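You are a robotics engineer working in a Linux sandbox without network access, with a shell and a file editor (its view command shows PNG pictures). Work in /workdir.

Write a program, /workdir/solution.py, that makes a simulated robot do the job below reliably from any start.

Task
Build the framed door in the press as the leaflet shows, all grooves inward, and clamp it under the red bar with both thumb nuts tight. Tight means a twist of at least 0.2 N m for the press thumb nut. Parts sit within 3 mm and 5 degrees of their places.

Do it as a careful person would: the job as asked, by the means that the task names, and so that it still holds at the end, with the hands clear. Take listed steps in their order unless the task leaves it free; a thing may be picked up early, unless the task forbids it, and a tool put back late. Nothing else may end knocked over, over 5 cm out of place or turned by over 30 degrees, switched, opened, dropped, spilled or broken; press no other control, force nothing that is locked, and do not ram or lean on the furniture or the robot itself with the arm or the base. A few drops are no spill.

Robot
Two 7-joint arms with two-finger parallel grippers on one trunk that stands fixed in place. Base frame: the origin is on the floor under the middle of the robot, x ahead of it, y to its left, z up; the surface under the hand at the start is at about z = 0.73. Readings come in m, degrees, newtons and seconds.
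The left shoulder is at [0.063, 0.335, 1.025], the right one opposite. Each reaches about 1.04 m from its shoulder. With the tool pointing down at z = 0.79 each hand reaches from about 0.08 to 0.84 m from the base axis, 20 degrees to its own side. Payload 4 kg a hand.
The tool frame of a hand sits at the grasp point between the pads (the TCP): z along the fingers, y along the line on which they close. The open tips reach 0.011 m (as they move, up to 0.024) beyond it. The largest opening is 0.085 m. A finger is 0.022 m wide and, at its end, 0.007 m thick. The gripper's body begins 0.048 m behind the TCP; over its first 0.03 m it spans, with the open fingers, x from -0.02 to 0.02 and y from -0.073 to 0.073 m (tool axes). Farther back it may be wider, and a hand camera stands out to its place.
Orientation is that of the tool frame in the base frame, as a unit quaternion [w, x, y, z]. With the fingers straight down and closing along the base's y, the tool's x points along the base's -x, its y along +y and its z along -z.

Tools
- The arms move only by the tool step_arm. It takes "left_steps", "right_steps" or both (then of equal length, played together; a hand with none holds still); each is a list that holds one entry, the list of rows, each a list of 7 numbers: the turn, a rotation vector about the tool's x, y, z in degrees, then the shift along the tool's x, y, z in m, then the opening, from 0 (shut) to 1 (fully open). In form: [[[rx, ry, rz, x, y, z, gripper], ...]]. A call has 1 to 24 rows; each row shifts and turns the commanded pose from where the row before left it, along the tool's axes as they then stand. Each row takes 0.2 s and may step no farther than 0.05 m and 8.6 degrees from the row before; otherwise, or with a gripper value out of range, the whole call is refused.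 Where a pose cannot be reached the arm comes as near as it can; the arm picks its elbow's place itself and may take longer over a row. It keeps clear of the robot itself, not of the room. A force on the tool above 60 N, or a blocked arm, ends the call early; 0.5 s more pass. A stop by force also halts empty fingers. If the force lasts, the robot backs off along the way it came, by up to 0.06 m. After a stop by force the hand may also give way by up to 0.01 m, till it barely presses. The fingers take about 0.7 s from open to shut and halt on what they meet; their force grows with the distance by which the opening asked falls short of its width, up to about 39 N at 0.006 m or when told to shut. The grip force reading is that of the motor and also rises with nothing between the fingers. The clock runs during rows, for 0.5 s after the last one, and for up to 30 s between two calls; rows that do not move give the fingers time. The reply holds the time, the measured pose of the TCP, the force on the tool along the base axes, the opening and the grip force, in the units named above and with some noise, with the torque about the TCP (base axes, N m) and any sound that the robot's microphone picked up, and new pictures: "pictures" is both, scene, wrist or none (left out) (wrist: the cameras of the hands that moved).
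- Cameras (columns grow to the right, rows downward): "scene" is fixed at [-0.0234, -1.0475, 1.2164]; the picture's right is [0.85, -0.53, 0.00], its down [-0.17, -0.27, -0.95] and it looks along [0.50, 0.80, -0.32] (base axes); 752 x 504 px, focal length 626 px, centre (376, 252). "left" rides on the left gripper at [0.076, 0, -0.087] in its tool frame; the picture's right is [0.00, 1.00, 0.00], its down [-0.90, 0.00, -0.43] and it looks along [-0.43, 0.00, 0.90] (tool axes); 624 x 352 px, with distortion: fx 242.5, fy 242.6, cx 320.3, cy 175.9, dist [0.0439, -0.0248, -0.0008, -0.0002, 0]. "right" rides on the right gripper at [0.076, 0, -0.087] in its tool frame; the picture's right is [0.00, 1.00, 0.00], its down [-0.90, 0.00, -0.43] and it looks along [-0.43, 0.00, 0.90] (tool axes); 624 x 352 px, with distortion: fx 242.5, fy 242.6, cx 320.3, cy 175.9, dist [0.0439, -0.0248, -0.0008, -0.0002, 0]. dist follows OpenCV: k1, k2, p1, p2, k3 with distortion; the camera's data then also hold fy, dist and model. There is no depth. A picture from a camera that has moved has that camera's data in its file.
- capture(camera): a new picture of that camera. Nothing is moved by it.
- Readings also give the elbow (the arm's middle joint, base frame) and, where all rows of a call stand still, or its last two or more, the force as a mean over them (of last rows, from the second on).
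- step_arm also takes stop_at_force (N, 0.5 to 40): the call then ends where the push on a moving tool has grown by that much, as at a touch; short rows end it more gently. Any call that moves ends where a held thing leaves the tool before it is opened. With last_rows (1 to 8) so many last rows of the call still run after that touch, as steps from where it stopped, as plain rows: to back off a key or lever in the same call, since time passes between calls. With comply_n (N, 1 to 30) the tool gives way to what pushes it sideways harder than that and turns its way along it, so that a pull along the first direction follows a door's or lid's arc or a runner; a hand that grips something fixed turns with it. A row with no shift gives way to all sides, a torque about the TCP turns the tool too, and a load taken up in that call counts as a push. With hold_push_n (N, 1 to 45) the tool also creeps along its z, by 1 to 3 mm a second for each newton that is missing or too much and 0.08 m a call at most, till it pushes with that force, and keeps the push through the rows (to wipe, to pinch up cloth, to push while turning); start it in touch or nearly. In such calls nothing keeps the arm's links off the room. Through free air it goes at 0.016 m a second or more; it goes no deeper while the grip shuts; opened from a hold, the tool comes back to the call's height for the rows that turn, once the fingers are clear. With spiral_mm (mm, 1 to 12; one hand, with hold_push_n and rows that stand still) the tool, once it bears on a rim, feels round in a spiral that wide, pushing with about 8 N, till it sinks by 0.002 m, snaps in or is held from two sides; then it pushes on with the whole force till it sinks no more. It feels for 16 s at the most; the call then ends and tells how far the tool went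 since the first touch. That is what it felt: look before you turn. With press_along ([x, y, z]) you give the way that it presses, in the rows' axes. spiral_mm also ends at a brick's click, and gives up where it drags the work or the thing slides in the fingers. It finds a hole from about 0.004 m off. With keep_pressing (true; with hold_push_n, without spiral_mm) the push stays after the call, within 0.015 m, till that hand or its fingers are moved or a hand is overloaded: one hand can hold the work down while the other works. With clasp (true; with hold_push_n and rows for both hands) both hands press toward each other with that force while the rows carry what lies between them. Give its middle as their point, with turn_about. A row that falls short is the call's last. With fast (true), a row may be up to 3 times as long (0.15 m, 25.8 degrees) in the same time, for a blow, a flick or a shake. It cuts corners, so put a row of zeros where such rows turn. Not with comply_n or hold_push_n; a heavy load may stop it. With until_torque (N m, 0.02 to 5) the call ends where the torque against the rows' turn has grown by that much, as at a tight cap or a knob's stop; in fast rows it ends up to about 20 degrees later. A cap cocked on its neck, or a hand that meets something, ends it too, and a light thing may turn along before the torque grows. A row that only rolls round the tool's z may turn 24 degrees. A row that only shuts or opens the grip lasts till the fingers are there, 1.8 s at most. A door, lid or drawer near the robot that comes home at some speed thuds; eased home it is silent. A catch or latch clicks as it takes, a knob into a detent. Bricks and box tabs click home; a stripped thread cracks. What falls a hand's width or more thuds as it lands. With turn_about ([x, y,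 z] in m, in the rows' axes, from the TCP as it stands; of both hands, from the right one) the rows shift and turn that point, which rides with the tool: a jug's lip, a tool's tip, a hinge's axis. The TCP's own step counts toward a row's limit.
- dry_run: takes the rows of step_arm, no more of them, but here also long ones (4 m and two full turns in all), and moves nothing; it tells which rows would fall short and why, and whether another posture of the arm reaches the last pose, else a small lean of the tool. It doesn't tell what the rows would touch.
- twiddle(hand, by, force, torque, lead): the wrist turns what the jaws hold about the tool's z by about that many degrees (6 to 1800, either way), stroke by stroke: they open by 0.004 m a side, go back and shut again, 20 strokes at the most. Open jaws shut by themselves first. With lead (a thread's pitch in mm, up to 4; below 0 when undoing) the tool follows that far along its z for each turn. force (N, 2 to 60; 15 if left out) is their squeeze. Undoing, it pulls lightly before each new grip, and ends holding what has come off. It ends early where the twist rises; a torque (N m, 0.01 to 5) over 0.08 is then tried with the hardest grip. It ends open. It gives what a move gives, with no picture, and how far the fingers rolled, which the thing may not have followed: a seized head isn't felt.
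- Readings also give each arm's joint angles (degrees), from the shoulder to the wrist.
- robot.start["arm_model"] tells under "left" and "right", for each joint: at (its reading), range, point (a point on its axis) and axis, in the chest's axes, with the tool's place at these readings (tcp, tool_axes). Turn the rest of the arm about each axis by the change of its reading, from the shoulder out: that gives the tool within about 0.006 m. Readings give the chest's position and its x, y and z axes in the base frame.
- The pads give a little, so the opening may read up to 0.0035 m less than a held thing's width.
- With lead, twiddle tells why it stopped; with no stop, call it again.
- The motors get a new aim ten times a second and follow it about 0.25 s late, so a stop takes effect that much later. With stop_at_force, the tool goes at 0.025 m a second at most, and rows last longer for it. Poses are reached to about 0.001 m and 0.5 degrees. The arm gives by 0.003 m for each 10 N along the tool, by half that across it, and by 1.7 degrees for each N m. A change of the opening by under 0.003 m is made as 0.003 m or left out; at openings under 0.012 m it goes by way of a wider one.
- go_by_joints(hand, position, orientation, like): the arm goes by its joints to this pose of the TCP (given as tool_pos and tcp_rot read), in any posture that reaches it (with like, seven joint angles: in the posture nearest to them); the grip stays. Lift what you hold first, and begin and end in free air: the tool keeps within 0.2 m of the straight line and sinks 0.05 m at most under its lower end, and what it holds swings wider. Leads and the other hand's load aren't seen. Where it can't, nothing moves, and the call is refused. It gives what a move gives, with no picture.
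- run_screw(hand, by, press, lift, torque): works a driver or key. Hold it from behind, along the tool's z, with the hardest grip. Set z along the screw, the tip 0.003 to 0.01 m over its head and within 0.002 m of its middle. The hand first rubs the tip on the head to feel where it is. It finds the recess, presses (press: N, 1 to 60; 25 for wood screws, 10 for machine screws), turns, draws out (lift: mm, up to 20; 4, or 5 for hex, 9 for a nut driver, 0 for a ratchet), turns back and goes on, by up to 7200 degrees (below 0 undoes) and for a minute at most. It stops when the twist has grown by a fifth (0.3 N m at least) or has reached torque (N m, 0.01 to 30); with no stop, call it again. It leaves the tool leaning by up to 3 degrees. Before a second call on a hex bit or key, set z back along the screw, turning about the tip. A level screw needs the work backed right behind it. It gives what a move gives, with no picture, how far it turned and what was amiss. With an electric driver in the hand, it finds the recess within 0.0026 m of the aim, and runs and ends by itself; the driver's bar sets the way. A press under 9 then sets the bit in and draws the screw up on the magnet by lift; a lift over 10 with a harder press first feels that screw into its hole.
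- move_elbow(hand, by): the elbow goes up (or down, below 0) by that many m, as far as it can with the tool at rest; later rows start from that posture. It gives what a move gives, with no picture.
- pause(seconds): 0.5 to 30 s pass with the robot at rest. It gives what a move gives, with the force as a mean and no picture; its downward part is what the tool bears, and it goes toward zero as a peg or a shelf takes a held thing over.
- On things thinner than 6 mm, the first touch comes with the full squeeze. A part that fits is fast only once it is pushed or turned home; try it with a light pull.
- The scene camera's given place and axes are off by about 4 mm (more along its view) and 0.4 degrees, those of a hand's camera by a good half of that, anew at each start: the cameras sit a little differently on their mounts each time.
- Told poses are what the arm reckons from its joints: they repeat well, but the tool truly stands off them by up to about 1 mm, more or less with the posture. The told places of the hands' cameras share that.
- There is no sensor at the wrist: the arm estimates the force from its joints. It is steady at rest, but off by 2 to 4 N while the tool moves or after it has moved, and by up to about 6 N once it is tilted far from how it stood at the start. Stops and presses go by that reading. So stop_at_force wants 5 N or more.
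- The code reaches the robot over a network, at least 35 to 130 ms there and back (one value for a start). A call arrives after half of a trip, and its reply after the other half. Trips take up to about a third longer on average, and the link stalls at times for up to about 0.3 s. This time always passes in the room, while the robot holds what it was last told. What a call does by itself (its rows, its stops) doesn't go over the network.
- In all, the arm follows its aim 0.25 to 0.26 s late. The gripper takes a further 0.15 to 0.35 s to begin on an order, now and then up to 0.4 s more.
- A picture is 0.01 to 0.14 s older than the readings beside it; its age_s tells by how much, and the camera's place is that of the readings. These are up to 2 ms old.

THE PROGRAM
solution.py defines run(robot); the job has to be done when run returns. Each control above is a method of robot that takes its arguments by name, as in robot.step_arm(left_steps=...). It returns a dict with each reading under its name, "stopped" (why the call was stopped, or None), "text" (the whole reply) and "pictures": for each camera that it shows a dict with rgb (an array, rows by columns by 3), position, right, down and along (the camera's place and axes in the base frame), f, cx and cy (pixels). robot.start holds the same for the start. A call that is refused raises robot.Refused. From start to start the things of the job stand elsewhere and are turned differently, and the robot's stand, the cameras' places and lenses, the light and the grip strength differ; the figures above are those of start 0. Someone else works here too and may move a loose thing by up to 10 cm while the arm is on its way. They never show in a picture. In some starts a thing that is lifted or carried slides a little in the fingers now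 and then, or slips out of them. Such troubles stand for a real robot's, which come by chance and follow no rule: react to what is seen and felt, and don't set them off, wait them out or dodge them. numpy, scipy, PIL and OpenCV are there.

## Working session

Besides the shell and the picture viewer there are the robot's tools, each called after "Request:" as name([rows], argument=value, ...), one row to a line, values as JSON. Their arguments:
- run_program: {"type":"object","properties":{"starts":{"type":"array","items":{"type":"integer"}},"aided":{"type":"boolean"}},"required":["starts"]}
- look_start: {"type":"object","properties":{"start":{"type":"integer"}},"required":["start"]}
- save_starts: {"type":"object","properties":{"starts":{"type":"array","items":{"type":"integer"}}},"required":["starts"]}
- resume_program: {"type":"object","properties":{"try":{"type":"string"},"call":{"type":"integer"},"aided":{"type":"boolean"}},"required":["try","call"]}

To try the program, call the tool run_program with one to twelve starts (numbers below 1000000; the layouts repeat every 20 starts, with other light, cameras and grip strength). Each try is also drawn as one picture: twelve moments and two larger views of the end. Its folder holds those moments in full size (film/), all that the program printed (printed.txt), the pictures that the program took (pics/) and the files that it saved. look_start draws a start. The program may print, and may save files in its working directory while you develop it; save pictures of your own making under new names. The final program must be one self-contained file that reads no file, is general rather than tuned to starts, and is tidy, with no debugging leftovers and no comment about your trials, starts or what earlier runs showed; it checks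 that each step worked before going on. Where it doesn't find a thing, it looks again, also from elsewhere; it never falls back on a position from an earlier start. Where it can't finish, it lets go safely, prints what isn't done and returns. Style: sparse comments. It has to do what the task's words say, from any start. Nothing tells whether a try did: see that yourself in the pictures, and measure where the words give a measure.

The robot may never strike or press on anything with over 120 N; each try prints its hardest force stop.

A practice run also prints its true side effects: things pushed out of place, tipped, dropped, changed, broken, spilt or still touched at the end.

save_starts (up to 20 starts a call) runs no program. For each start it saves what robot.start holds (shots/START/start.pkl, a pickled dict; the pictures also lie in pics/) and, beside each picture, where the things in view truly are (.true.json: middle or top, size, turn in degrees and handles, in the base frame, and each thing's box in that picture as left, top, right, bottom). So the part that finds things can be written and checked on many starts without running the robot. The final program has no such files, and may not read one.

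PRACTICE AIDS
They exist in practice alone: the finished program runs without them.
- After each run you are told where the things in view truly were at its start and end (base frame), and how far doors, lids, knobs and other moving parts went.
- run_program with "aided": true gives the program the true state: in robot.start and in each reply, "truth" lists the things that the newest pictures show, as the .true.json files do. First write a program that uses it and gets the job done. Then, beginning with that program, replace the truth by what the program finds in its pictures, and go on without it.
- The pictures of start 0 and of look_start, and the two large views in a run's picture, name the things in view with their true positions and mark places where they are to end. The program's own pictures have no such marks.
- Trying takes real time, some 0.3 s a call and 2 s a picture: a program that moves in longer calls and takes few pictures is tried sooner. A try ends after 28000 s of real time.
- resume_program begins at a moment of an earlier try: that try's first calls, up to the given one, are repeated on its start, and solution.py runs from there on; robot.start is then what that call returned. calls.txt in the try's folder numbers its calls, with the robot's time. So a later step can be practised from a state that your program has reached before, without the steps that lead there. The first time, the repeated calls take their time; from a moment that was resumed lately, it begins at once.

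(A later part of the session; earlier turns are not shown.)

```bash
cd /workdir && cat src/j_hands.py src/k_job.py
```

```text
# ---------------------------------------------------------------- measuring with both cameras

CAMERA_LEEWAY = [0.0006] * 3 + [0.1] * 3


def lattice(pose, tail, across, along, pitches):
    """Shifts along x and z (from, to) and turns about y, and the poses that they give between pose and tail."""
    xs, zs = (np.arange(a, b + 1e-6, 0.0014) for a, b in (across, along))
    offsets = np.array([(x, 0, z, 0, p, 0) for x in xs for z in zs for p in pitches])
    twists = np.tile(np.eye(4), (len(offsets), 1, 1))
    twists[:, :3, :3], twists[:, :3, 3] = Rotation.from_rotvec(offsets[:, 3:], degrees=True).as_matrix(), offsets[:, :3]
    return offsets, pose @ twists @ tail


class Sighting:
    """A fresh picture from each hand, in which a part is measured against the press and the work in it."""

    def __init__(self, bench, arm, thing):
        self.bench, self.thing, self.arms = bench, thing, (arm, bench.other(arm))
        self.views = [a.view or a.look() for a in self.arms]
        for a, view in zip(self.arms, self.views):
            view.screens, a.view = bench.other(a).body(), None

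    def fit(self, head, tail, start, leeway):
        marks = [t for t in self.bench.things if t.fixed and t.name != "stand"]

        def sights(x):
            tools = [view.tool @ twist(d) for view, d in zip(self.views, (x[6:12], x[12:]))]
            cameras = [tool @ MOUNT @ arm.camera_error for tool, arm in zip(tools, self.arms)]
            things = [(self.thing.shape, head(tools[0]) @ twist(start + x[:6]) @ tail)] + [(t.shape, t.pose) for t in marks]
            return [(view, camera, *thing) for thing in things for view, camera in zip(self.views, cameras)]

        fit = adjust(sights, [*leeway, *CAMERA_LEEWAY, *CAMERA_LEEWAY], (6, 4, 3, 2), self.bench.solids(self.thing, *marks))
        for view, view.pose, _, fit.pose in sights(fit.values)[:2]:
            pass
        fit.share, fit.error = fit.matched[:2].sum() / max(fit.seen[:2].sum(), 30), twist(fit.values[6:12])
        return fit

    def locate(self, head, tail, leeway, across, along):
        """Fits the part at head(tool) @ offset @ tail; unless it clearly is about there, a wide range of offsets is searched."""
        fit, shape, others = self.fit(head, tail, np.zeros(6), leeway), self.thing.shape, self.bench.solids(self.thing)
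        if fit.share < 0.87:
            anchor = head(self.views[0].tool @ fit.error)
            offsets, poses = lattice(anchor, tail, across, along, np.linspace(-18, 18, 2 * int(np.linalg.norm(shape.hi) * 200) + 7))
            far = np.linalg.norm(offsets * (1, 1, 1, 0, 0.0005, 0), axis=1)
            start = offsets[np.argmax(pose_scores(self.views, shape, poses, anchor @ tail, others) - PRIOR * far)]
            other = self.fit(head, tail, start, leeway)
            near, wide = pose_scores(self.views, shape, [fit.pose, other.pose], anchor @ tail, others)
            say('   wide', mm(start), round(fit.share, 2), round(other.share, 2), round(near, 3), round(wide, 3))
            if wide > near + EDGE and other.share > fit.share:
                return other
        return fit


PRIOR, EDGE = 2.0, 0.05


# ---------------------------------------------------------------- taking and carrying

class Changed(Trouble):
    """Something is not where it was last seen."""


def squared(grip):
    """The grip once the pads have centred the part and turned its faces parallel to theirs."""
    across = grip[:3, np.argmax(np.abs(grip[1, :3]))]
    twisting = np.degrees(np.cross(across, EY * np.sign(across[1])))
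    return frame(twist([0, 0, 0, *twisting])[:3, :3] @ grip[:3, :3], grip[:3, 3] * (1, 0, 1))


def apart(shape, a, b):
    """The farthest that a corner of the shape moves from pose a to pose b."""
    points = corners([np.array([shape.lo, shape.hi])])
    return np.linalg.norm(place(a, points) - place(b, points), axis=1).max()


def end_heights(shape, pose, goal):
    """How high each end of a part's foot stands over its place."""
    ends = [(u, 0, shape.lo[2]) for u in (shape.lo[0], shape.hi[0])]
    return (place(pose, ends) - place(goal, ends))[:, 2]


def foot_marks(shape, pose):
    """Points just in front of where the part's two ends go in."""
    foot = [(u, 0, shape.lo[2] + z) for u in (shape.lo[0], shape.hi[0]) for z in (0.03, 0.012, -0.003)]
    return place(pose, foot) - EX * (shape.hi[1] + 0.006)


class Hand:
    """One arm at work on one part, with the other hand's camera looking on."""

    def __init__(self, bench, move):
        self.bench, self.arm, self.thing, self.grip = bench, move.arm, move.thing, move.grip
        self.shape, self.width, self.goal = self.thing.shape, move.width, move.goal
        self.helper = bench.other(self.arm)
        self.origin = self.thing.pose = move.start
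        self.error, self.entry = np.eye(4), 0.0

    def stance_for(self, pose):
        return self.arm.unwound(stance_of(pose @ inv(self.grip)))

    def tool_for(self, pose, rise=0.0):
        """What the arm must read for the part to be at pose, raised by rise."""
        return moved(pose, rise * EZ) @ inv(self.grip) @ inv(self.error)

    def part(self):
        return self.arm.tool @ self.error @ self.grip

    def heights(self):
        return end_heights(self.shape, self.part(), self.goal)

    def line(self, tool, step, **options):
        """Straight to a tool pose. Returns whether a touch ended the move."""
        stopped = self.arm.line(tool, step, **options)
        if "other arm" in (stopped or "") and self.bench.park(self.helper, True):
            stopped = self.arm.line(tool, step, **options)
        if stopped and "as much as was asked" not in stopped and not reached(self.arm.tool, tool):
            self.arm.shunned.append(self.arm.stance)
            raise Trouble("the %s hand was stopped: %s" % (self.arm.name, stopped))
        return "as much as was asked" in (stopped or "")

    def take(self, wary=True):
        arm, bench, thing = self.arm, self.bench, self.thing
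        depth, rise = HOLDS[thing.name][0][0], HOLDS[thing.name][2]
        bench.park(self.helper)
        if arm.wound(75):
            bench.park(arm)
        arm.opening = self.width + SPARE
        bench.go(arm, raised(self.stance_for(thing.pose), rise + 0.015), look=True)
        pose, fit = refine([arm.view], self.shape, thing.pose, bench.solids(thing), (0.002, 0.002, 0.0003, 0.01, 0.01, 2), (6, 4, 3, 2))
        note("hover", self, [arm.view], fit, pose=pose)
        shifted = thing if fit.share < (0.5 if wary else 0.25) else wary and bench.shifted(arm.view)
        if shifted:
            raise Changed("the %s has moved" % shifted.name)
        self.origin = thing.pose = pose
        self.line(self.tool_for(pose, depth + 0.006), 0.02)
        if self.line(self.tool_for(pose), 0.006, stop_at_force=10):
            arm.shunned.append(arm.stance)
            raise Changed("the fingers met something at the %s" % thing.name)
        self.grip = squared(inv(arm.tool) @ pose)
        arm.set_gap(0.0)
        note("shut", self)
        if abs(arm.gap - self.width + 0.001) > 0.003:
            arm.set_gap(self.width + SPARE)
            raise Changed("the fingers missed the %s" % thing.name)
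        arm.load = self
        self.line(self.tool_for(pose, rise), 0.008)

    def measure(self):
        """Finds how the part sits in the fingers and how far the hand is off its reading. Returns the correction."""
        pads, before = shift(z=0.012), self.part()
        sighting = Sighting(self.bench, self.arm, self.thing)
        fit = sighting.locate(lambda tool: tool @ pads, inv(pads) @ self.grip, [0.0012, 0.0004, 0.003, 0.15, 2.0, 0.15],
                              (-0.007, 0.007), (-0.0056, HOLDS[self.thing.name][0][0]))
        if fit.share > 0.4:
            self.error, self.grip = fit.error, inv(sighting.views[0].tool @ fit.error) @ fit.pose
        note("measure", self, sighting.views, fit, held=self.part())
        return apart(self.shape, before, self.part())

    def bring(self, entry):
        """Carries the part to over the point where it enters, and the other hand's camera to the front of it."""
        self.bench.go(self.arm, self.arm.over(self.stance_for(self.goal), entry + 0.012))
        self.thing.pose, self.entry = self.part(), entry
        high = self.heights().mean()
        self.bench.watch(self.helper, foot_marks(self.shape, moved(self.goal, entry * EZ)), [self.thing],
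                         np.linspace(-high, max(0.06 - high, 0), 4))

    def align(self):
        for _ in range(3):
            if self.measure() < 0.005:
                break
            self.line(self.tool_for(self.goal, self.entry + 0.012), 0.004)
        self.line(self.tool_for(self.goal, self.entry + 0.009), 0.005)
        self.line(self.tool_for(self.goal, self.entry + 0.003), 0.003)

    def lower(self, pose, rise, force=10, step=0.003):
        touched = self.line(self.tool_for(pose, rise), step, stop_at_force=force, touching=True)
        note("lower", self, goal=pose)
        return touched

    def rolled(self, across, rise, roll):
        """The part's pose with its foot shifted from its place, and leaning."""
        foot = self.goal @ shift(z=self.shape.lo[2])
        return foot @ shift(0, across, rise) @ turn(EX, roll) @ inv(foot) @ self.goal

    def sweep_in(self, entry, side):
        """Sets the leaning panel's lower edge on the rails and draws it across till it drops into their grooves."""
        for across, rise, roll in ((0.0012, 0.003, 7), (0.0012, -0.0025, 7), (-0.003, -0.003, 7), (0, -0.007, 0)):
            self.line(self.tool_for(self.rolled(side * across, entry + rise, side * roll)), 0.002, touching=True)
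            note("sweep", self, goal=self.goal)
        self.measure()

    def rock(self):
        """Works a part that has caught on an edge from side to side, pressing lightly."""
        high = self.heights().mean()
        for across, roll in ((0.002, 0), (-0.002, 0), (0.001, 1.5), (-0.001, -1.5), (0.003, 0), (-0.003, 0), (0, 0)):
            self.line(self.tool_for(self.rolled(across, high - 0.005, roll)), 0.0015, touching=True)
            note("rock", self, goal=self.goal)
            if self.heights().mean() < high - 0.003:
                break
        self.lower(self.goal, -0.003)

    def enter(self, step, aim, side):
        """Lowers the part a little way into its place. Returns whether both its ends went in."""
        if step.name == "panel":
            self.sweep_in(step.entry, side)
        elif self.shape.hi[0] > 0.1:
            self.lower(aim, step.entry - 0.008, step=0.0015)
            self.measure()
        elif self.lower(aim, -0.003) and step.push and self.heights().mean() < step.entry + 0.0015:
            self.arm.push(self.tool_for(self.goal)[2, 3], step.push)
            note("seat", self, goal=self.goal)
        return self.heights().max() < step.entry - step.bite

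    def insert(self, step):
        """Lowers the part into its place, anew from above as long as it fails to enter."""
        for attempt, (along, across) in enumerate(((0, 0), (0, 0), (0, 0.0012), (0, -0.0012), (0.0012, 0), (-0.0012, 0))):
            self.align()
            if self.enter(step, self.goal @ shift(along, across), (-1) ** attempt):
                break
            self.grip = inv(self.arm.tool @ self.error) @ moved(self.part(), min(step.entry - self.heights().min(), 0) * EZ)
            self.line(moved(self.arm.aim, (step.entry + 0.012 - self.heights().min()) * EZ), 0.004)
        else:
            self.arm.shunned.append(self.arm.stance)
            raise Trouble("the %s does not go in" % step.label)
        if step.guided and self.lower(self.goal, -0.003):
            self.measure()
            for _ in range(2):
                if 0.002 < self.heights().mean() < step.ledge + 0.003:
                    self.rock()

    def release(self):
        arm = self.arm
        arm.load, self.thing.pose = None, self.part()
        arm.set_gap(self.width + RELEASE, touching=True)
        arm.line(moved(arm.aim, (HOLDS[self.thing.name][0][0] + 0.025) * EZ), 0.008)

    def set_down(self, pose, **options):
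        """Leaves the part on the bench or in its holder."""
        self.bench.go(self.arm, self.arm.over(self.stance_for(pose), HOLDS[self.thing.name][2]), **options)
        self.lower(pose, -0.003, 6)
        self.release()
        self.thing.pose = pose

    def put_back(self):
        if self.entry:
            self.arm.line(moved(self.arm.aim, max(self.entry + 0.012 - self.heights().min(), 0) * EZ), 0.004)
        self.bench.park(self.helper, True)
        self.set_down(self.origin, stop_at_force=18)


def reached(tool, aim):
    return np.linalg.norm(untwist(inv(tool) @ aim) * (1, 1, 1, 0.003, 0.003, 0.003)) < 0.004


# ---------------------------------------------------------------- the job

PITCH, TORQUE, SEATED = 0.00125, 0.4, 0.0013


def can_carry(bench, move, rise):
    """Whether there is a free way from the lifted part to over its goal."""
    arm, name = move.arm, move.thing.name
    start, goal = (arm.unwound(stance_of(pose @ inv(move.grip))) for pose in (move.start, move.goal))
    space = bench.space(arm, move.width, move.thing, move.grip, rises=())
    return space.route(raised(start, HOLDS[name][2]), arm.over(goal, rise)) is not None


def choose(bench, step, wary):
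    """The best way to bring a part home; where no hand can do that at once, the part is first set down elsewhere."""
    goal, things = bench.press.pose @ step.home, bench.loose(step.name)
    if not things:
        raise Changed("no %s is to be seen" % step.name)
    for _ in range(2):
        for move in itertools.islice(direct_moves(bench, things, goal, step.entry, step.leans), 12):
            if can_carry(bench, move, step.entry + 0.012):
                return move
        for move in detours(bench, things, goal, step.entry, step.leans):
            if can_carry(bench, move, HOLDS[step.name][2]):
                say('== detour', step.label, move.arm.name, move.goal[:2, 3].round(2))
                hand = Hand(bench, move)
                hand.take(wary)
                hand.set_down(move.goal)
                break
    raise Trouble("no hand can bring the %s" % step.label)


def inspect(bench, arm, step, thing, goal):
    """Looks at a part that was let go in the press, and returns how high its ends stand over their places."""
    helper = bench.other(arm)
    if np.linalg.norm(helper.tool[:3, 3] - goal[:3, 3]) > 0.4:
        bench.watch(helper, foot_marks(thing.shape, moved(goal, 0.01 * EZ)), [thing])
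    sighting = Sighting(bench, arm, thing)
    high = max(thing.pose[2, 3] - goal[2, 3], 0) * (step.name != "lower stile")
    fit = sighting.locate(lambda tool: moved(goal, high * EZ), np.eye(4), [0.001, 0.001, 0.003, 1, 2, 1],
                          (-0.0028, 0.0028), (-high, min(step.entry, 0.04) - high))
    looked("checked", bench, arm, thing, sighting.views, fit, goal)
    off = untwist(inv(goal) @ fit.pose)
    if fit.share < 0.4 or np.hypot(*off[:2]) > 0.004 + 0.2 * abs(off[2]):
        raise Changed("the %s is not in its place" % step.label)
    thing.pose = fit.pose
    return end_heights(thing.shape, fit.pose, goal)


def press_down(bench, thing, goal, heights):
    """Presses on the thing with shut fingers, toward its higher end. Returns the arm."""
    shape = thing.shape
    tipped = np.clip((heights[1] - heights[0]) / 0.004, -1, 1) * (shape.hi[0] > 0.05)
    high = heights.mean() + abs(tipped * (heights[1] - heights[0])) * 0.4
    point = place(goal, (tipped * min(0.8 * shape.hi[0], MORTISE_U), 0, shape.hi[2]))
    arm, tool = pressing_pose(bench, thing, point, high + 0.02)
    if np.linalg.norm(arm.tool[:3, 3] - point) > 0.15:
        bench.park(bench.other(arm))
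    arm.opening = 0.0
    bench.go(arm, raised(arm.unwound(stance_of(tool)), high + 0.02))
    arm.line(moved(tool, (high + 0.003) * EZ), 0.005)
    arm.push(tool[2, 3], 54)
    left = max(arm.tool[2, 3] - tool[2, 3], 0)
    say('pressed', arm.name, mm([high, arm.tool[2, 3] - tool[2, 3]]))
    thing.pose = moved(goal, left * EZ)
    arm.line(moved(tool, (left + 0.03) * EZ), 0.008)
    return arm


def settle(bench, arm, step, thing, goal):
    """Presses a part that was let go till it is seen to be home."""
    heights = inspect(bench, arm, step, thing, goal)
    for _ in range(4):
        if heights.max() < SEATED:
            break
        arm = press_down(bench, thing, goal, heights)
        heights, before = inspect(bench, arm, step, thing, goal), heights
        if before.max() - 0.0006 < heights.max() < 0.0025:
            break
    if heights.max() > 0.0025:
        raise Trouble("the %s stays %.0f mm too high" % (step.label, heights.max() * 1000))


def tighten(bench, arm, goal):
    """Turns the nut that stands between the fingers till it is tight, and draws the hand away."""
    bench.park(bench.other(arm))
    for _ in range(8):
        rolled, tight = arm.twiddle(1800, TORQUE, PITCH)
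        say('twiddle', rolled, tight, arm.stopped, mm([arm.tool[2, 3] - goal[2, 3]]))
        arm.opening = 2 * NUT.hi[0] + SPARE
        arm.line(nut_grip(arm, goal, 0.04 if tight else 0.003), 0.008)
        if tight:
            return
    raise Trouble("the nut turns without getting tight")


def nut_grip(arm, goal, rise):
    """The tool pose, rolled as the hand now is, that takes the nut at goal."""
    height = NUT.hi[2] - HOLDS["nut"][0][0] + tip_reach(2 * NUT.hi[0]) + rise
    return downward(goal[:3, 3] + height * EZ, arm.stance[3])


def retighten(bench, thing):
    """Takes hold of a nut on its stud and tightens it. Returns the arm."""
    goal = thing.pose
    stations = [(Station(bench, arm, thing, 0.04, SPARE),) * 2 for arm in bench.arms]
    for move in best_first(all_moves(stations, thing, goal, goal, [0])):
        arm = move.arm
        bench.park(bench.other(arm))
        arm.opening = move.width + SPARE
        bench.go(arm, raised(arm.unwound(stance_of(move.start @ inv(move.grip))), 0.04))
        if arm.line(nut_grip(arm, goal, 0.001), 0.006, stop_at_force=10):
            raise Trouble("the fingers met something at the nut")
        tighten(bench, arm, goal)
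        return arm
    raise Trouble("no hand reaches the nut")


def fit_part(bench, step, wary):
    goal = bench.press.pose @ step.home
    inside = [t for t in bench.loose(step.name) if np.linalg.norm((t.pose - goal)[:2, 3]) < 0.005]
    if inside:
        thing = inside[0]
        goal = min(likenesses(thing.shape, goal), key=lambda pose: apart(thing.shape, pose, thing.pose))
        arm = retighten(bench, thing) if step.name == "nut" else bench.arms[int(goal[1, 3] < 0)]
        if step.name != "nut":
            bench.watch(arm, foot_marks(thing.shape, thing.pose), [thing])
    else:
        move = choose(bench, step, wary)
        hand, arm, thing, goal = Hand(bench, move), move.arm, move.thing, move.goal
        say('==', step.label, arm.name, hand.stance_for(goal)[3:].round())
        hand.take(wary)
        hand.bring(step.entry)
        hand.insert(step)
        if step.name == "nut":
            thing.pose, arm.load = hand.part(), None
            tighten(bench, arm, goal)
            thing.pose = goal
        else:
            hand.release()
    if step.name != "nut":
        settle(bench, arm, step, thing, goal)
    elif inspect(bench, arm, step, thing, goal).mean() > 0.0025:
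        raise Trouble("the %s is tight but not down on the bar" % step.label)
    thing.pose, thing.fixed = goal, True


def clear_hands(bench):
    """Puts back what a hand holds and takes both hands out to their sides."""
    for arm in bench.arms:
        hand = arm.load
        try:
            if hand:
                hand.put_back()
        except Trouble as trouble:
            print(trouble)
            if arm.load:
                hand.lower(moved(hand.part(), -0.3 * EZ), 0, 6)
                hand.release()
    for arm in sorted(bench.arms, key=lambda a: a.tool[2, 3]):
        bench.park(arm)


def persist(bench, action, tries):
    """Runs action(wary); after a trouble the hands are cleared, the bench is looked over and it is run again."""
    wary = True
    for attempt in range(tries):
        try:
            if attempt:
                clear_hands(bench)
                bench.survey()
            return action(wary)
        except Trouble as trouble:
            print(trouble)
            say('TROUBLE', len(LOG) - 1, trouble)
            wary = not isinstance(trouble, Changed)
    raise Trouble("it was tried %d times" % tries)


def run(robot):
    bench, left = Bench(robot), [step.label for step in STEPS] + ["last tightening"]
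    try:
        bench.find_press()
        bench.survey()
        for step in STEPS:
            checkpoint(STEPS.index(step), bench)
            persist(bench, lambda wary: fit_part(bench, step, wary), 2)
            left.pop(0)
        first_nut = min((t for t in bench.things if t.name == "nut"), key=lambda t: t.pose[1, 3])
        persist(bench, lambda wary: retighten(bench, first_nut), 3)
        left.pop(0)
    except Trouble as trouble:
        print("Giving up: %s." % trouble)
    try:
        clear_hands(bench)
    except Trouble as trouble:
        print("The hands are not clear: %s." % trouble)
    print("Not done: %s." % ", ".join(left) if left else "The door is built and clamped.")
```

```bash
cd /workdir && cat xlog.py build.py dev.py nt.sh par.sh sv.py lg.py
```

```text
import pickle, time
OUT=open('notes.txt','w')
def say(*a): print(*a,file=OUT,flush=True)
SIGHTS=[]; LOG=[]
def pack(r):
    r=dict(r); r.pop('text',None) if 'truth' in r else None
    if 'pictures' in r: r['pictures']={k:{**p,'rgb':cv2.imencode('.png',np.asarray(p['rgb'],np.uint8))[1].tobytes()} for k,p in r['pictures'].items()}
    return r
class Logged:
    def __init__(s,robot): s.r=robot; s.start=robot.start; s.Refused=robot.Refused; LOG.append(('start',{},pack(robot.start)))
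    def __getattr__(s,name):
        def call(**k):
            r=getattr(s.r,name)(**k); LOG.append((name,k,pack(r))); return r
        return call
def mm(v): return np.round(np.array(v)*((1e3,1e3,1e3,1,1,1)*4)[:len(v)],1).tolist()
def note(tag,h,views=(),fit=None,pose=None,goal=None,held=None):
    a=h.arm; s=f"{len(LOG)-1} {tag} {h.thing.name} {a.name[0]}"
    if pose is not None: s+=f" d{mm(untwist(inv(h.thing.pose)@pose))}"
    if fit is not None: s+=" "+" ".join(f"{m}/{n}" for m,n in list(zip(fit.matched,fit.seen))[:2])+(f" v{mm(fit.values[:6])}" if pose is None else '')
    if goal is not None: s+=f" off{mm(untwist(inv(goal)@h.part()))}"
    if fit is None: s+=f" gap{a.gap*1e3:.1f} F{a.force.round(0).tolist()} {(a.stopped or '')[11:17]}"
    say(s.replace(', ',' ').replace('-0.0','0').replace('0.0','0'))
    for k,v in enumerate(views):
        SIGHTS.append(dict(tag=tag,call=len(LOG)-1,k=k,name=h.thing.name,grip=h.grip,pose=pose if held is None else held,
          index=h.bench.things.index(h.thing) if h.thing in h.bench.things else -1,screens=[(sh.boxes,p) for sh,p in v.screens],
          png=cv2.imencode('.png',v.rgb.astype(np.uint8))[1].tobytes(),clear=cv2.imencode('.png',v.clear)[1].tobytes(),
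          view={k:x for k,x in v.__dict__.items() if k not in('rgb','tones','clear','screens')},things=[(t.name,t.pose,t.fixed) for t in h.bench.things]))
TRACE=True
def trace(a,start,sunk,home):
    if TRACE: say('    ',mm([*(a.tool[:2,3]-start[:2]),a.tool[2,3]-home]),mm(sunk),a.force.round().astype(int).tolist(),a.stopped or '')
_run=run
def run(robot):
    try: _run(Logged(robot))
    except Exception:
        import traceback; say(''.join(l for l in traceback.format_exc().splitlines(1) if '^^' not in l and '~~' not in l)); print('FAILED')
    finally:
        pickle.dump(LOG,open('log.pkl','wb')); pickle.dump(SIGHTS,open('sights.pkl','wb'))
class Pk(pickle.Pickler):
    def persistent_id(s,o):
        if isinstance(o,Logged): return 'robot'
        if isinstance(o,View): return 'none'
        if isinstance(o,(type,Shape)):
            for k,v in globals().items():
                if v is o and not k.startswith('_'): return k
def checkpoint(tag,*objs):
    Pk(open(f'cp_{tag}.pkl','wb')).dump((len(LOG)-1+BASE[0],objs)); say('cp',tag,'call',len(LOG)-1+BASE[0])
BASE=[0]
def restore(robot,path):
    class U(pickle.Unpickler):
        def persistent_load(s,k): return robot if k=='robot' else None if k=='none' else globals()[k]
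    BASE[0],objs=U(open(path,'rb')).load(); return objs
class _H: pass
def looked(tag,bench,arm,thing,views,fit,goal):
    h=_H(); h.arm=arm; h.thing=thing; h.bench=bench; h.grip=np.eye(4)
    fit.values[:6]=untwist(inv(goal)@fit.pose); note(tag,h,views,fit,held=fit.pose)
SURV=[0]
def surveyed(bench,views,missing):
    say(len(LOG)-1,'survey missing',missing); SURV[0]+=1
    if missing or SURV[0]>1:
        pickle.dump(([(cv2.imencode('.png',v.rgb.astype(np.uint8))[1].tobytes(),cv2.imencode('.png',v.clear)[1].tobytes(),{k:x for k,x in v.__dict__.items() if k not in('rgb','tones','clear','screens')}) for v in views],
           [(t.name,t.pose,t.fixed) for t in bench.things]),open(f'survey_{len(LOG)-1}.pkl','wb'))
import glob,sys
src=''.join(open(f).read() for f in sorted(glob.glob('/workdir/src/*.py')))
for extra in sys.argv[1:]: src+='\n\n'+open(extra).read()
open('/workdir/solution.py','w').write(src.rstrip()+'\n')
import glob,pickle,sys,os,json,time
for _f in sorted(glob.glob('/workdir/src/*.py')): exec(compile(open(_f).read(),_f,'exec'))
from sheet import sheet
np.set_printoptions(precision=4,suppress=True,linewidth=170)
def logviews(run):
    out=[]
    for h,c,l in pickle.load(open(glob.glob(f'runs/{run:03d}_*')[0]+'/log.pkl','rb')):
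        v=View(h,c['pictures'][h],l.get(h+'_finger_gap')); v.reading=l; out.append(v)
    return out
def draw(view,things,k=2,box=None,camera=None,others=(),mask=True):
    im=np.clip(view.rgb,0,255).astype(np.uint8)[...,::-1].copy()
    if mask:
        e=cv2.morphologyEx(view.clear,cv2.MORPH_GRADIENT,np.ones((2,2),np.uint8))>0; im[e]=(255,0,255)
    im=cv2.resize(im,None,fx=k,fy=k,interpolation=cv2.INTER_CUBIC); allp=[]
    for s,p in things:
        i,px,n,w=visible(view,view.pose if camera is None else camera,s,p,[t for t in list(things)+list(others) if t[1] is not p])
        o,st=edge_offsets(view,px,n,1.5); allp+=list(px)
        for q,oo,ss in zip(px,o,st):
            cv2.circle(im,tuple(np.round(((q+.5)*k-.5)*16).astype(int)),10,(0,255,0) if abs(oo)<.8 and ss>4 else (0,0,255),-1,cv2.LINE_AA,4)
    if box=='auto' and allp:
        a=np.array(allp); box=[*(np.maximum(a.min(0)-10,0)).astype(int),*(a.max(0)+10).astype(int)]
    if box is not None and box!='auto': im=im[box[1]*k:box[3]*k,box[0]*k:box[2]*k]
    return im
def tourviews(path):
    out=[]
    for name,rgb,d in pickle.load(open(path,'rb')):
        v=View.__new__(View); v.__dict__.update(d); v.rgb=rgb.astype(np.float32); v.tones={}; v.screens=[]; out.append(v)
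    return out
def truth(layout):
    out={}
    for f in glob.glob(f'shots/{layout%20}/pics/*.true.json')+glob.glob(f'shots/{layout%20}/*.true.json'):
        j=json.load(open(f))
        for t in (j if isinstance(j,list) else j.get('things',j.get('truth'))): out[t['name']]=t
    return out
def runs(n): return sorted(glob.glob(f'runs/{n:03d}_*'))
class FakeArm:
    def __init__(s,name): s.name=name; s.offset=np.zeros(3); s.camera_error=np.eye(4)
def calviews(d):
    vs=tourviews(d+'/views.pkl'); p,cams=pickle.load(open(d+'/cal.pkl','rb'))
    for v,c in zip(vs,cams): v.pose=c
    return vs,p
def truths(d,name):
    tr=pickle.load(open(d+'/truth.pkl','rb'))
    return [t for t in tr if t['name']==name and abs(t['centre'][1])<.7 or t['name']==name=='press thumb nut']
class NoRobot:
    Refused=Exception
    def __init__(s,layout): s.start=pickle.load(open(f'/workdir/shots/{layout%20}/start.pkl','rb'))
def truebench(layout):
    b=Bench(NoRobot(layout)); pp=pickle.load(open('/workdir/press.pkl','rb'))[layout%20]
    b.press=Thing('press',PRESS,level(*pp[:2,3],.748,90)); b.things=[b.press]; seen={}
    for f in glob.glob(f'/workdir/shots/{layout%20}/pics/*.true.json'):
        j=json.load(open(f))
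        for t in (j if isinstance(j,list) else j.get('things',j.get('truth'))): seen[t['name'],tuple(t['centre'])]=t
    for d in glob.glob('/workdir/runs/006_start*'):
        if int(d.split('start')[1])%20==layout%20:
            for t in pickle.load(open(d+'/truth.pkl','rb')): seen[t['name'],tuple(t['centre'])]=t
    N={'door stile':'lower stile','door rail':'rail','clamp bar':'bar','press thumb nut':'nut','centre panel':'panel','rail holder':'holder','loose tenon':'tenon','leaflet':'leaflet'}
    for t in seen.values():
        n=N.get(t['name'])
        if not n or t['centre'][1]>pp[1,3]+.62: continue
        if n=='lower stile' and t['tilt']>90: n='upper stile'
        p=level(*t['centre'],t['yaw'])
        if n=='leaflet': p=p@shift(0,-.068,-.145)
        if any(q.name==n and np.linalg.norm(q.pose[:3,3]-p[:3,3])<.01 for q in b.things): continue
        b.things.append(Thing(n,KIT[n][0],p))
        if n=='panel': b.things.append(Thing('stand',STAND,level(*p[:2,3],.742,t['yaw'])))
    if not b.loose('leaflet'): b.things.append(Thing('leaflet',LEAFLET,level(pp[0,3]+.07,pp[1,3]+.39,.73,-90)))
    if not b.loose('holder'):
        T=b.loose('tenon'); c=np.mean([t.pose[:3,3] for t in T],0); b.things.append(Thing('holder',HOLDER,level(*c[:2],.739,-90+wrap(yaw_of(T[0].pose)+90,180))@shift(0,.024,0)))
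    return b

class End(Exception): pass
class Replay:
    """gives back the recorded replies, whatever is asked"""
    Refused=type('Refused',(Exception,),{})
    def __init__(s,d,stop=1e9):
        s.log=pickle.load(open(d+'/log.pkl','rb')); s.i=0; s.stop=stop; s.d=d; s.start=s.load(s.log[0][2])
    def load(s,r):
        for p in r.get('pictures',{}).values():
            if isinstance(p.get('rgb'),bytes): p['rgb']=cv2.imdecode(np.frombuffer(p['rgb'],np.uint8),1)
        return r
    def __getattr__(s,name):
        def call(**k):
            s.i+=1
            if s.i>=len(s.log) or s.i>s.stop: raise End()
            n,a,r=s.log[s.i]
            if n!=name: raise End(f'{s.i} {n} {name}')
            return s.load(r)
        return call
def sights(d):
    out=[]
    for r in pickle.load(open(d+'/sights.pkl','rb')):
        v=View.__new__(View); v.__dict__.update(r['view']); v.rgb=cv2.imdecode(np.frombuffer(r['png'],np.uint8),1).astype(np.float32); v.tones={}; v.screens=[(SC(b),p) for b,p in r['screens']]
        v.clear=cv2.imdecode(np.frombuffer(r['clear'],np.uint8),0)
        r['view']=v; r['things']=[(n,SH(n),p,f) for n,p,f in r['things']]; out.append(r)
    return out
def SH(n): return {'press':PRESS,'stand':STAND}.get(n) or KIT[n][0]
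def SC(b):
    s=Shape(); s.boxes=b; return s
def loadcp(path):
    class U(pickle.Unpickler):
        def persistent_load(s,k): return None if k in('robot','none') else globals()[k]
        def find_class(s,m,n): return globals()[n] if n in('Bench','Arm','Thing','Hand','Shape') else super().find_class(m,n)
    return U(open(path,'rb')).load()[1]
def mm(v): return np.round(np.array(v)*((1e3,1e3,1e3,1,1,1)*4)[:len(v)],1).tolist()
def say(*a): pass
def sightings(d,tags=('measure','checked')):
    """(record, Sighting) for every stored pair of pictures"""
    S=sights(d); arms={a.name:a for a in loadcp(d+'/cp_0.pkl')[0].arms}
    for a,b in zip(S,S[1:]):
        if a['tag'] not in tags or a['k'] or b['call']!=a['call']: continue
        be=Bench.__new__(Bench); be.things=[]
        for n,s,p,f in a['things']:
            t=Thing.__new__(Thing); t.name,t.shape,t.pose,t.fixed=n,s,p,f; be.things.append(t)
        s=Sighting.__new__(Sighting); s.bench=be; s.thing=be.things[a['index']]; s.views=[a['view'],b['view']]; s.arms=[arms[v.name] for v in s.views]
        yield a,s
grep -v '^     \[\|^cp\|shut' runs/$(printf %03d $1)_start$2/notes.txt | cut -c1-${W:-150}
export OPENBLAS_NUM_THREADS=1
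timeout 560 python $1 0 > o1.txt 2>&1 &
timeout 560 python $1 1 > o2.txt 2>&1
wait; cat o1.txt o2.txt
exec(open('dev.py').read())
# sv.py run[_start] scale cols box|-|auto calls[a|b][r]...
a=sys.argv[1].split('_'); d=glob.glob(f'runs/{int(a[0]):03d}_*'+(a[1] if len(a)>1 else ''))[0]; k=int(sys.argv[2]); ims=[]
S=sights(d)
for c in sys.argv[5:]:
    raw='r' in c
    for s in S:
        if s['call']!=int(c.rstrip('abr')) or ('a' in c and s['k']) or ('b' in c and not s['k']): continue
        v=s['view']; T=[(sh,s['pose'] if i==s['index'] else p) for i,(n,sh,p,f) in enumerate(s['things']) if i==s['index'] or (f and n!='stand')]
        if sys.argv[4]=='-': box=None
        elif sys.argv[4][0]=='z':
            w=int(sys.argv[4][1:]); sh=SH(s['name']); c0=v.project(place(s['pose'],(0,0,sh.lo[2]*.7))); c0=np.clip(c0,(w,w*.75),(624-w,352-w*.75)); box=[int(c0[0]-w),int(c0[1]-w*.75),int(c0[0]+w),int(c0[1]+w*.75)]
        else: box=[int(x) for x in sys.argv[4].split(',')]
        ims.append(draw(v,[] if raw else T,k,box,mask=not raw))
sheet(ims,'v/a.png',int(sys.argv[3]),1)
exec(open('dev.py').read())
d=glob.glob(f'runs/{int(sys.argv[1]):03d}_*'+(sys.argv[4] if len(sys.argv)>4 else ''))[0]; log=pickle.load(open(d+'/log.pkl','rb'))
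for i in range(int(sys.argv[2]),min(int(sys.argv[3])+1,len(log))):
    n,k,r=log[i]; h=k.get('hand') or ('left' if 'left_steps' in k else 'right'); rows=np.array(k[h+'_steps'][0]) if h+'_steps' in k else np.zeros((1,7))
    if n=='dry_run': print(i,n,r); continue
    w,x,y,z=r[h+'_tcp_rot']; st=stance_of(frame(Rotation.from_quat([x,y,z,w]).as_matrix(),r[h+'_tool_pos']))
    print(i,n,h[0],len(rows),'sum',(rows[:,3:6].sum(0)*1e3).round(1),rows[:,:3].sum(0).round(1),{a:b for a,b in k.items() if 'steps' not in a and a not in('pictures','hand')},'t',r['clock'],(st[:3]*1e3).round(1),st[3:].round(2),r[h+'_wrist_force'],r[h+'_moment'],r[h+'_finger_gap'],r['stopped'] or '',{a:b for a,b in r.items() if not a.startswith(('left','right','chest','pictures','truth','clock','stopped','text'))} or '')
```

```bash
cd /workdir && cp -r src src_bak3 && cat t16.py t19.py && ls runs | tr '\n' ' ' && du -sh runs && df -h /workdir | tail -1
```

```text
exec(open('fake.py').read())
OK=Fit(np.zeros(18),np.zeros(18),[100],[100])
def refine(views,shape,pose,*a,**k): return pose,OK
Hand.measure=lambda s: 0
Bench.shifted=lambda s,v: None
def inspect(bench,arm,step,thing,goal):
    thing.pose=goal; FAR.append(np.linalg.norm(bench.other(arm).tool[:3,3]-goal[:3,3])); return np.zeros(2)
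Arm.push=lambda *a,**k: None
W=[0]; FAR=[]; MV=[]
_hi=Hand.__init__
def hi(s,b,m): _hi(s,b,m); W[0]=m.width; MV.append(s)
Hand.__init__=hi
def hook(f):
    for h in HANDS:
        if f.r[h+'_finger_gap']==0: f.r[h+'_finger_gap']=W[0]
for L in (range(int(sys.argv[1]),20,2) if len(sys.argv)<3 else map(int,sys.argv[1:])):
    b=fakebench(L); b.robot.hook=hook; out=[]; t0=time.time()
    for a in b.arms: b.park(a)
    for st in STEPS:
        goal=b.press.pose@st.home; MV.clear()
        try:
            fit_part(b,st,True); h=MV[-1]
            out.append(f"{st.name[:1]}{'D'*(len(MV)-1)}:{h.arm.name[0].upper()}{h.arm.stance[4]:.0f}"+('/NOWATCH' if FAR[-1]>.4 and st.name!='nut' else ''))
            if st.name=='tenon':
                try: W[0]=0; pressing_pose(b,h.thing,place(goal,(0,0,.019)),.03)
                except Trouble: out.append('NOPRESS')
        except Trouble as e:
            if len(sys.argv)>2: import traceback; traceback.print_exc()
            out.append(f'[{st.label}: {e}]'); t=b.loose(st.name)[0]; t.pose=goal; t.fixed=True
            b2=fakebench(L); b2.things=b.things; b2.press=b.press; b=b2; b.robot.hook=hook
    retighten(b,min((t for t in b.things if t.name == "nut"), key=lambda t: t.pose[1, 3])); clear_hands(b)
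    print(L,b.press.pose[:2,3].round(2),round(time.time()-t0),b.robot.rows,*out,flush=True)
exec(open('dev.py').read())
# in-hand search on stored sights with made-up slides (only the first measure of each carry)
pads=shift(z=.012); L=[0.0012, 0.0004, 0.003, 0.15, 2.0, 0.15]
FLAT,PRIOR,EDGE=map(float,os.environ.get('P','1,2,.05').split(','))
rng=np.random.default_rng(0); R={}; names=os.environ.get('N','tenon').split(',')
for d in runs(int(os.environ.get('R',21)))[int(sys.argv[1])::2]:
  S=[r for r in pickle.load(open(d+'/sights.pkl','rb')) if not r['k']]
  first={b['call']:a for a,b in zip(S,S[1:]) if a['tag']=='hover' and b['tag']=='measure'}
  for a,s in sightings(d,('measure',)):
    if a['name'] not in names or a['call'] not in first: continue
    grip=squared(first[a['call']]['grip']) if a['name']=='nut' else a['grip']; D=HOLDS[a['name']][0][0]
    f=s.fit(lambda t:t@pads,inv(pads)@grip,np.zeros(6),L); true=f.pose; grip=inv(s.views[0].tool@f.error)@true
    out=[]; t=time.time(); down=-s.views[0].tool[2,:3]
    for k in range(5):
        z=[0,.003,.005,.007,.6*D][k]; dd=np.r_[-z*down+(rng.uniform(-.2,.2)*z,0,0),0,rng.uniform(-1,1)*min(z*1200,14),0]; dd[1]=0
        g=pads@twist(dd)@inv(pads)@grip
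        f2=s.locate(lambda t:t@pads,inv(pads)@g,L,(-0.007, 0.007), (-0.0056, D)); foot=(0,0,s.thing.shape.lo[2])
        out.append(round(1e3*(apart(s.thing.shape,f2.pose,true) if s.thing.shape.hi[0]>.05 else np.linalg.norm(place(f2.pose,foot)-place(true,foot))),1))
    R.setdefault(a['name'],[]).append(out+[f.share])
    if max(out)>2 and 'V' in os.environ: print(d[-2:],a['call'],a['name'],round(f.share,2),f.seen[:2],*out)
for n,r in R.items(): r=np.array(r); print(n,len(r),(r[:,:5]>2.5).sum(0),(r[:,:5]>1.2).sum(0),'share',np.percentile(r[:,5],[0,25,50,75]).round(2))
002_start3 003_start3 004_start3 005_start11 005_start17 006_start20 006_start21 006_start22 006_start23 006_start24 006_start25 006_start26 006_start27 006_start28 006_start29 007_start22 008_start22 009_start22 010_start22 011_start22 012_start22 013_start22 014_start22 015_start22 015_start23 016_start22 016_start23 016_start24 017_start22 017_start24 018_start22 019_start0 020_start40 020_start41 020_start43 020_start44 021_start45 021_start46 021_start47 021_start48 021_start49 021_start50 021_start51 021_start52 021_start53 021_start54 021_start55 021_start56 2.4G	runs
/dev/vda        252G  3.9G   78G   5% /
```

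```bash
cd /workdir && cat fake.py tt.py && W=170 bash nt.sh 21 46 | head -150
```

```text
exec(open('dev.py').read())
def note(*a,**k): pass
trace=looked=surveyed=checkpoint=say=note
LOG=[]
def mm(v): return v
class Fake:
    """perfect kinematics, no pictures"""
    class Refused(Exception): pass
    def __init__(s,layout):
        s.start=dict(NoRobot(layout).start); s.start['pictures']={}; s.r=dict(s.start); s.T={}; s.n=0; s.rows=0; s.hook=None; s.az={}
        for h in HANDS:
            w,x,y,z=s.r[h+'_tcp_rot']; s.T[h]=frame(Rotation.from_quat([x,y,z,w]).as_matrix(),s.r[h+'_tool_pos'])
        s.arms={h:Arm(s,h) for h in HANDS}; s.az={h:s.arms[h].stance[3] for h in HANDS}
    def dry_run(s,**k): return {}
    def twiddle(s,**k): return dict(s.r,stopped='torque asked for')
    def step_arm(s,**k):
        s.n+=1
        for h in HANDS:
            for r in k.get(h+'_steps',[[]])[0]:
                assert np.linalg.norm(r[3:6])<=.05 and np.linalg.norm(r[:3])<=8.6,r
                s.T[h]=s.T[h]@twist([*r[3:6],*r[:3]]); s.r[h+'_finger_gap']=r[6]*.085; s.rows+=1; s.az[h]=stance_of(s.T[h],s.az[h])[3]
            T=s.T[h]; x,y,z,w=Rotation.from_matrix(T[:3,:3]).as_quat(); s.r[h+'_tcp_rot']=[w,x,y,z]; s.r[h+'_tool_pos']=T[:3,3].copy()
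            a=s.arms[h]; wr=T[:3,3]-WRIST*T[:3,2]
            s.r[h+'_elbow']=wr-FOREARM*a.forearm(wr); s.r[h+'_joint angles']=[0]*6+[a.side*(a.unwound_azimuth(stance_of(T))-s.az[h])]
        if s.hook: s.hook(s)
        return dict(s.r,stopped=None)
def fakebench(L):
    t=truebench(L); b=Bench(Fake(L)); b.things=t.things; b.press=t.press; return b
exec(open('dev.py').read())
# measured pose vs truth
N={'door stile':'stile','door rail':'rail','clamp bar':'bar','press thumb nut':'nut','centre panel':'panel','loose tenon':'tenon'}
for d in runs(int(sys.argv[1])):
    if len(sys.argv)>2 and d[-2:] not in sys.argv[2:]: continue
    log=pickle.load(open(d+'/log.pkl','rb'))
    for s in pickle.load(open(d+'/sights.pkl','rb')):
        if s['k'] or s['tag']=='hover': continue
        T=[t for i in (s['call'],s['call']-1) for t in log[i][2].get('truth',[]) if N.get(t['name'],'?') in s['name']]
        if not T: print(d[-2:],s['call'],'no truth'); continue
        t=min(T,key=lambda t:np.linalg.norm(t['centre']-s['pose'][:3,3])); e=(s['pose'][:3,3]-t['centre'])*1e3
        tilt=np.degrees(np.arccos(abs(s['pose'][2,2]))); tt=min(t['tilt'],180-t['tilt'])
        if abs(e).max()>1.8 or abs(tilt-tt)>3 or len(sys.argv)>2: print(d[-2:],s['call'],s['tag'],s['name'],e.round(1),'tilt',round(tilt,1),tt)
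   unwind left [-78.  29. -84.  74.  29. 101.  90.] [-26.  11.   4.  76.  -1.  94. 120.] None
29 survey missing []
== lower stile left [270.   3.]
31 hover lower stile l d[-0.2 -0.2 0.2 0 0 0.1] 185/185
42 measure lower stile l 73/74 294/313 v[0.5 0.1 0.3 0 -0.1 0]
45 lower lower stile l off[-0.4 -0.3 17.3 0.1 -0.2 0.2] gap18.1 F[-2.0 0 0] 
47 measure lower stile l 76/76 276/283 v[-0.2 0 0.1 0 0.1 0]
51 checked lower stile l 189/189 299/303 v[0.1 -0.1 0.4 -0.4 0 0]
== lower right tenon right [90. 11.]
57 hover tenon r d[0 -0.4 0 0 0 -0.7] 76/105
   wide [1.4, 0.0, 1.4, 0.0, -2.4, 0.0] 0.86 0.86 0.27 0.27
68 measure tenon r 51/55 57/71 v[1.4 -0.1 0.8 -0.1 -1.0 0.1]
71 lower tenon r off[0.1 0.8 9.0 0 0.1 -0.1] gap8.1 F[1.0 -1.0 -2.0] row 9 
79 seat tenon r off[0.3 0 0.1 0.2 0.1 -0.2] gap8.1 F[1.0 -2.0 -1.0] 
83 checked tenon r 87/97 79/86 v[-0.2 -0.2 0 -0.6 1.6 0.3]
== lower left tenon left [270.  11.]
87 hover tenon l d[0.2 0 0 0 0 0.1] 74/105
   wide [0.0, 0.0, 1.4, 0.0, 0.0, 0.0] 0.85 0.85 0.259 0.259
97 measure tenon l 41/44 60/75 v[0 -0.4 0.7 0 0.1 0]
100 lower tenon l off[-0.3 -0.5 12.1 -0.1 0 0.2] gap8.1 F[0 1.0 1.0] row 7 
105 seat tenon l off[0 -0.2 10 -0.1 0.1 0.2] gap8.1 F[1.0 2.0 1.0] 
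109 checked tenon l 95/107 91/98 v[-0.1 0.4 9.8 -0.1 -0.5 0.4]
pressed left [9.8, -0.1]
122 checked tenon l 84/97 76/86 v[0.3 0 -0.3 -0.3 0 0]
== right rail left [450.  23.]
127 hover rail l d[-0.3 0.2 -0.4 0 0 -0.3] 208/209
138 measure rail l 150/157 105/107 v[0 0.1 -0.4 0 -0.2 0.1]
141 lower rail l off[-0.2 -0.3 0.5 -0.1 -0.2 -0.1] gap18.1 F[-1.0 1.0 5.0] 
145 checked rail l 209/209 161/174 v[0 -0.3 0.3 0 0.1 0]
== left rail left [270.  11.]
150 hover rail l d[-0.2 -0.4 -0.2 0 0 -0.1] 208/209
161 measure rail l 154/155 95/100 v[0 0.1 0.3 0.2 -0.2 -0.1]
164 lower rail l off[-0.1 0.4 -0.1 -0.2 0.2 -0.1] gap18.1 F[-1.0 1.0 3.0] 
168 checked rail l 209/209 154/174 v[-0.1 0.1 0.4 0.1 -0.1 -0.4]
== panel right [-90.   3.]
172 hover panel r d[-1.1 0.2 0.1 0 0 0] 65/68
183 measure panel r 20/30 119/121 v[1.0 0 -1.1 0.1 0 0.2]
186 sweep panel r off[-0.6 -5.8 110.4 6.8 0.2 -0.3] gap5.9 F[2.0 -1.0 -2.0] 
187 sweep panel r off[-0.6 -5.3 104.6 6.8 0.3 -0.4] gap5.9 F[1.0 0 0] 
188 sweep panel r off[-0.7 -9.3 104.5 6.8 0.2 -0.3] gap5.9 F[2.0 1.0 -1.0] 
189 sweep panel r off[-0.3 -0.1 101.0 -0.3 0 -0.1] gap5.9 F[1.0 0 -2.0] 
   wide [0.0, 0.0, 0.0, 0.0, 0.0, 0.0] 0.77 0.77 0.341 0.341
191 measure panel r 23/30 114/149 v[0.3 -0.1 0.1 0 0.1 -0.1]
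193 lower panel r off[0.9 0 -0.4 -0.1 -0.1 -0.1] gap5.9 F[0 2.0 2.0] 
   wide [1.4, 0.0, 0.0, 0.0, -0.6, 0.0] 0.86 0.82 0.238 0.235
197 checked panel r 56/68 69/78 v[-0.5 0.2 -1.6 0.5 0.2 0.1]
== upper right tenon right [90. 23.]
202 hover tenon r d[0.6 -0.3 0 0 0 -0.1] 76/105
   wide [1.4, 0.0, 0.0, 0.0, 0.0, 0.0] 0.72 0.73 0.281 0.285
213 measure tenon r 38/57 71/95 v[1.1 -0.1 -0.1 0 -1.1 0]
216 lower tenon r off[0 0.9 16.6 0.3 -0.2 -0.1] gap8.1 F[0 -1.0 1.0] row 6 
221 seat tenon r off[0.1 0.2 12.1 0 -0.1 0.2] gap8.1 F[0 -1.0 0] 
   wide [0.0, 0.0, 0.5, 0.0, 0.0, 0.0] 0.81 0.81 0.242 0.242
225 checked tenon r 88/111 96/117 v[0 -0.6 12.6 0.4 0.4 -3.2]
pressed right [12.6, -0.2]
   wide [0.0, 0.0, -0.0, 0.0, 0.0, 0.0] 0.76 0.76 0.238 0.238
241 checked tenon r 66/97 81/96 v[0 -0.4 0.3 0.5 1.5 -0.3]
== upper left tenon left [450.  11.]
246 hover tenon l d[0.2 0 0 0 0 -0.7] 75/105
   wide [0.0, 0.0, 0.0, 0.0, 0.0, 0.0] 0.8 0.8 0.327 0.327
257 measure tenon l 27/35 63/77 v[0.2 -0.2 -0.5 0 -0.3 0]
260 lower tenon l off[0.4 1.3 12.2 0.7 0 0.3] gap8.1 F[-1.0 -1.0 1.0] row 8 
264 seat tenon l off[0.6 0.3 12.5 -0.1 -0.1 0.3] gap8.1 F[1.0 -1.0 2.0] 
268 checked tenon l 77/81 84/100 v[0.1 -0.1 12.3 -0.2 -0.3 0.5]
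pressed left [12.3, -0.2]
   wide [0.0, 0.0, 1.4, 0.0, 4.8, 0.0] 0.84 0.83 0.291 0.291
284 checked tenon l 81/95 71/86 v[0.3 0.7 -0.4 -1.0 2.1 -1.2]
== upper stile right [-90.   3.]
289 hover upper stile r d[0.8 -0.6 -0.1 0 0 0] 79/79
299 measure upper stile r 23/25 162/171 v[0.8 -0.4 0 0.1 -0.2 0]
302 lower upper stile r off[-0.4 -0.7 10.3 0 0.1 0] gap18.1 F[0 0 0] 
304 measure upper stile r 19/25 160/168 v[0.1 0 0.3 0 -0.1 -0.1]
305 lower upper stile r off[-0.2 -0.5 0.1 -0.3 -0.1 0] gap18.1 F[1.0 -2.0 6.0] 
309 checked upper stile r 78/79 180/183 v[-0.4 -0.8 0.3 -0.8 -0.1 0]
== red bar right [90.  3.]
313 hover bar r d[0.2 -0.1 0 0 0 0] 79/79
324 measure bar r 36/36 239/253 v[-0.1 -0.2 0.4 0 0.4 0]
327 lower bar r off[0.5 0.8 30.3 -0.3 0 -0.1] gap30 F[2.0 0 -2.0] 
329 measure bar r 36/36 238/251 v[0.3 0 0 0 0 0]
330 lower bar r off[0 0.3 -0.3 0 -0.1 -0.1] gap30 F[1.0 -1.0 3.0] 
334 checked bar r 66/66 230/245 v[0.3 0.2 0.3 0.6 0 -0.1]
== right nut right [-90.   0.]
338 hover nut r d[0.1 0.2 0.2 0 0 0] 78/99
   wide [0.0, 0.0, 0.0, 0.0, 0.0, 0.0] 0.66 0.66 0.321 0.321
348 measure nut r 31/56 34/43 v[0 -0.2 0 0 -1.1 0]
351 lower nut r off[0.2 0.1 8.3 0.1 0.2 0.1] gap25.9 F[-1.0 1.0 2.0] row 8 
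twiddle 820.0 False None [25.2]
twiddle 720.0 False None [19.7]
twiddle 658.0 True the twist at the wrist rose to the torque asked for [20.8]
   wide [0.0, 0.0, -0.0, 0.0, 0.0, 0.0] 0.8 0.8 0.463 0.463
363 checked nut r 78/99 81/101 v[-0.2 0.1 0.2 0.3 0.2 0]
== detour left nut right [ 0.41 -0.01]
367 hover nut r d[0.4 -0.1 0.1 0 0 0] 82/99
375 lower nut r off[0 0.9 0.1 0.1 0.3 0.1] gap25.9 F[2.0 0 1.0] row 16
== left nut left [450.  -0.]
381 hover nut l d[0.6 -0.2 0.2 0 0 0] 83/99
   wide [0.0, 0.0, 0.0, 0.0, -3.0, 0.0] 0.73 0.7 0.349 0.349
392 measure nut l 38/56 28/34 v[0.1 0 0.1 0 -1.3 0]
395 lower nut l off[0.4 0.2 7.7 0 -0.1 -0.2] gap25.5 F[0 0 0] row 8 
twiddle 1010.0 False None [23.4]
twiddle 720.0 False None [21.6]
twiddle 600.0 False None [20.3]
twiddle 174.0 True the twist at the wrist rose to the torque asked for [22.6]
   wide [0.0, 0.0, -0.0, 0.0, 0.0, 0.0] 0.76 0.76 0.445 0.445
409 checked nut l 75/99 76/101 v[0.4 0.5 -0.1 -0.3 -1.7 0]
twiddle 49.0 True the twist at the wrist rose to the torque asked for [20.5]
```

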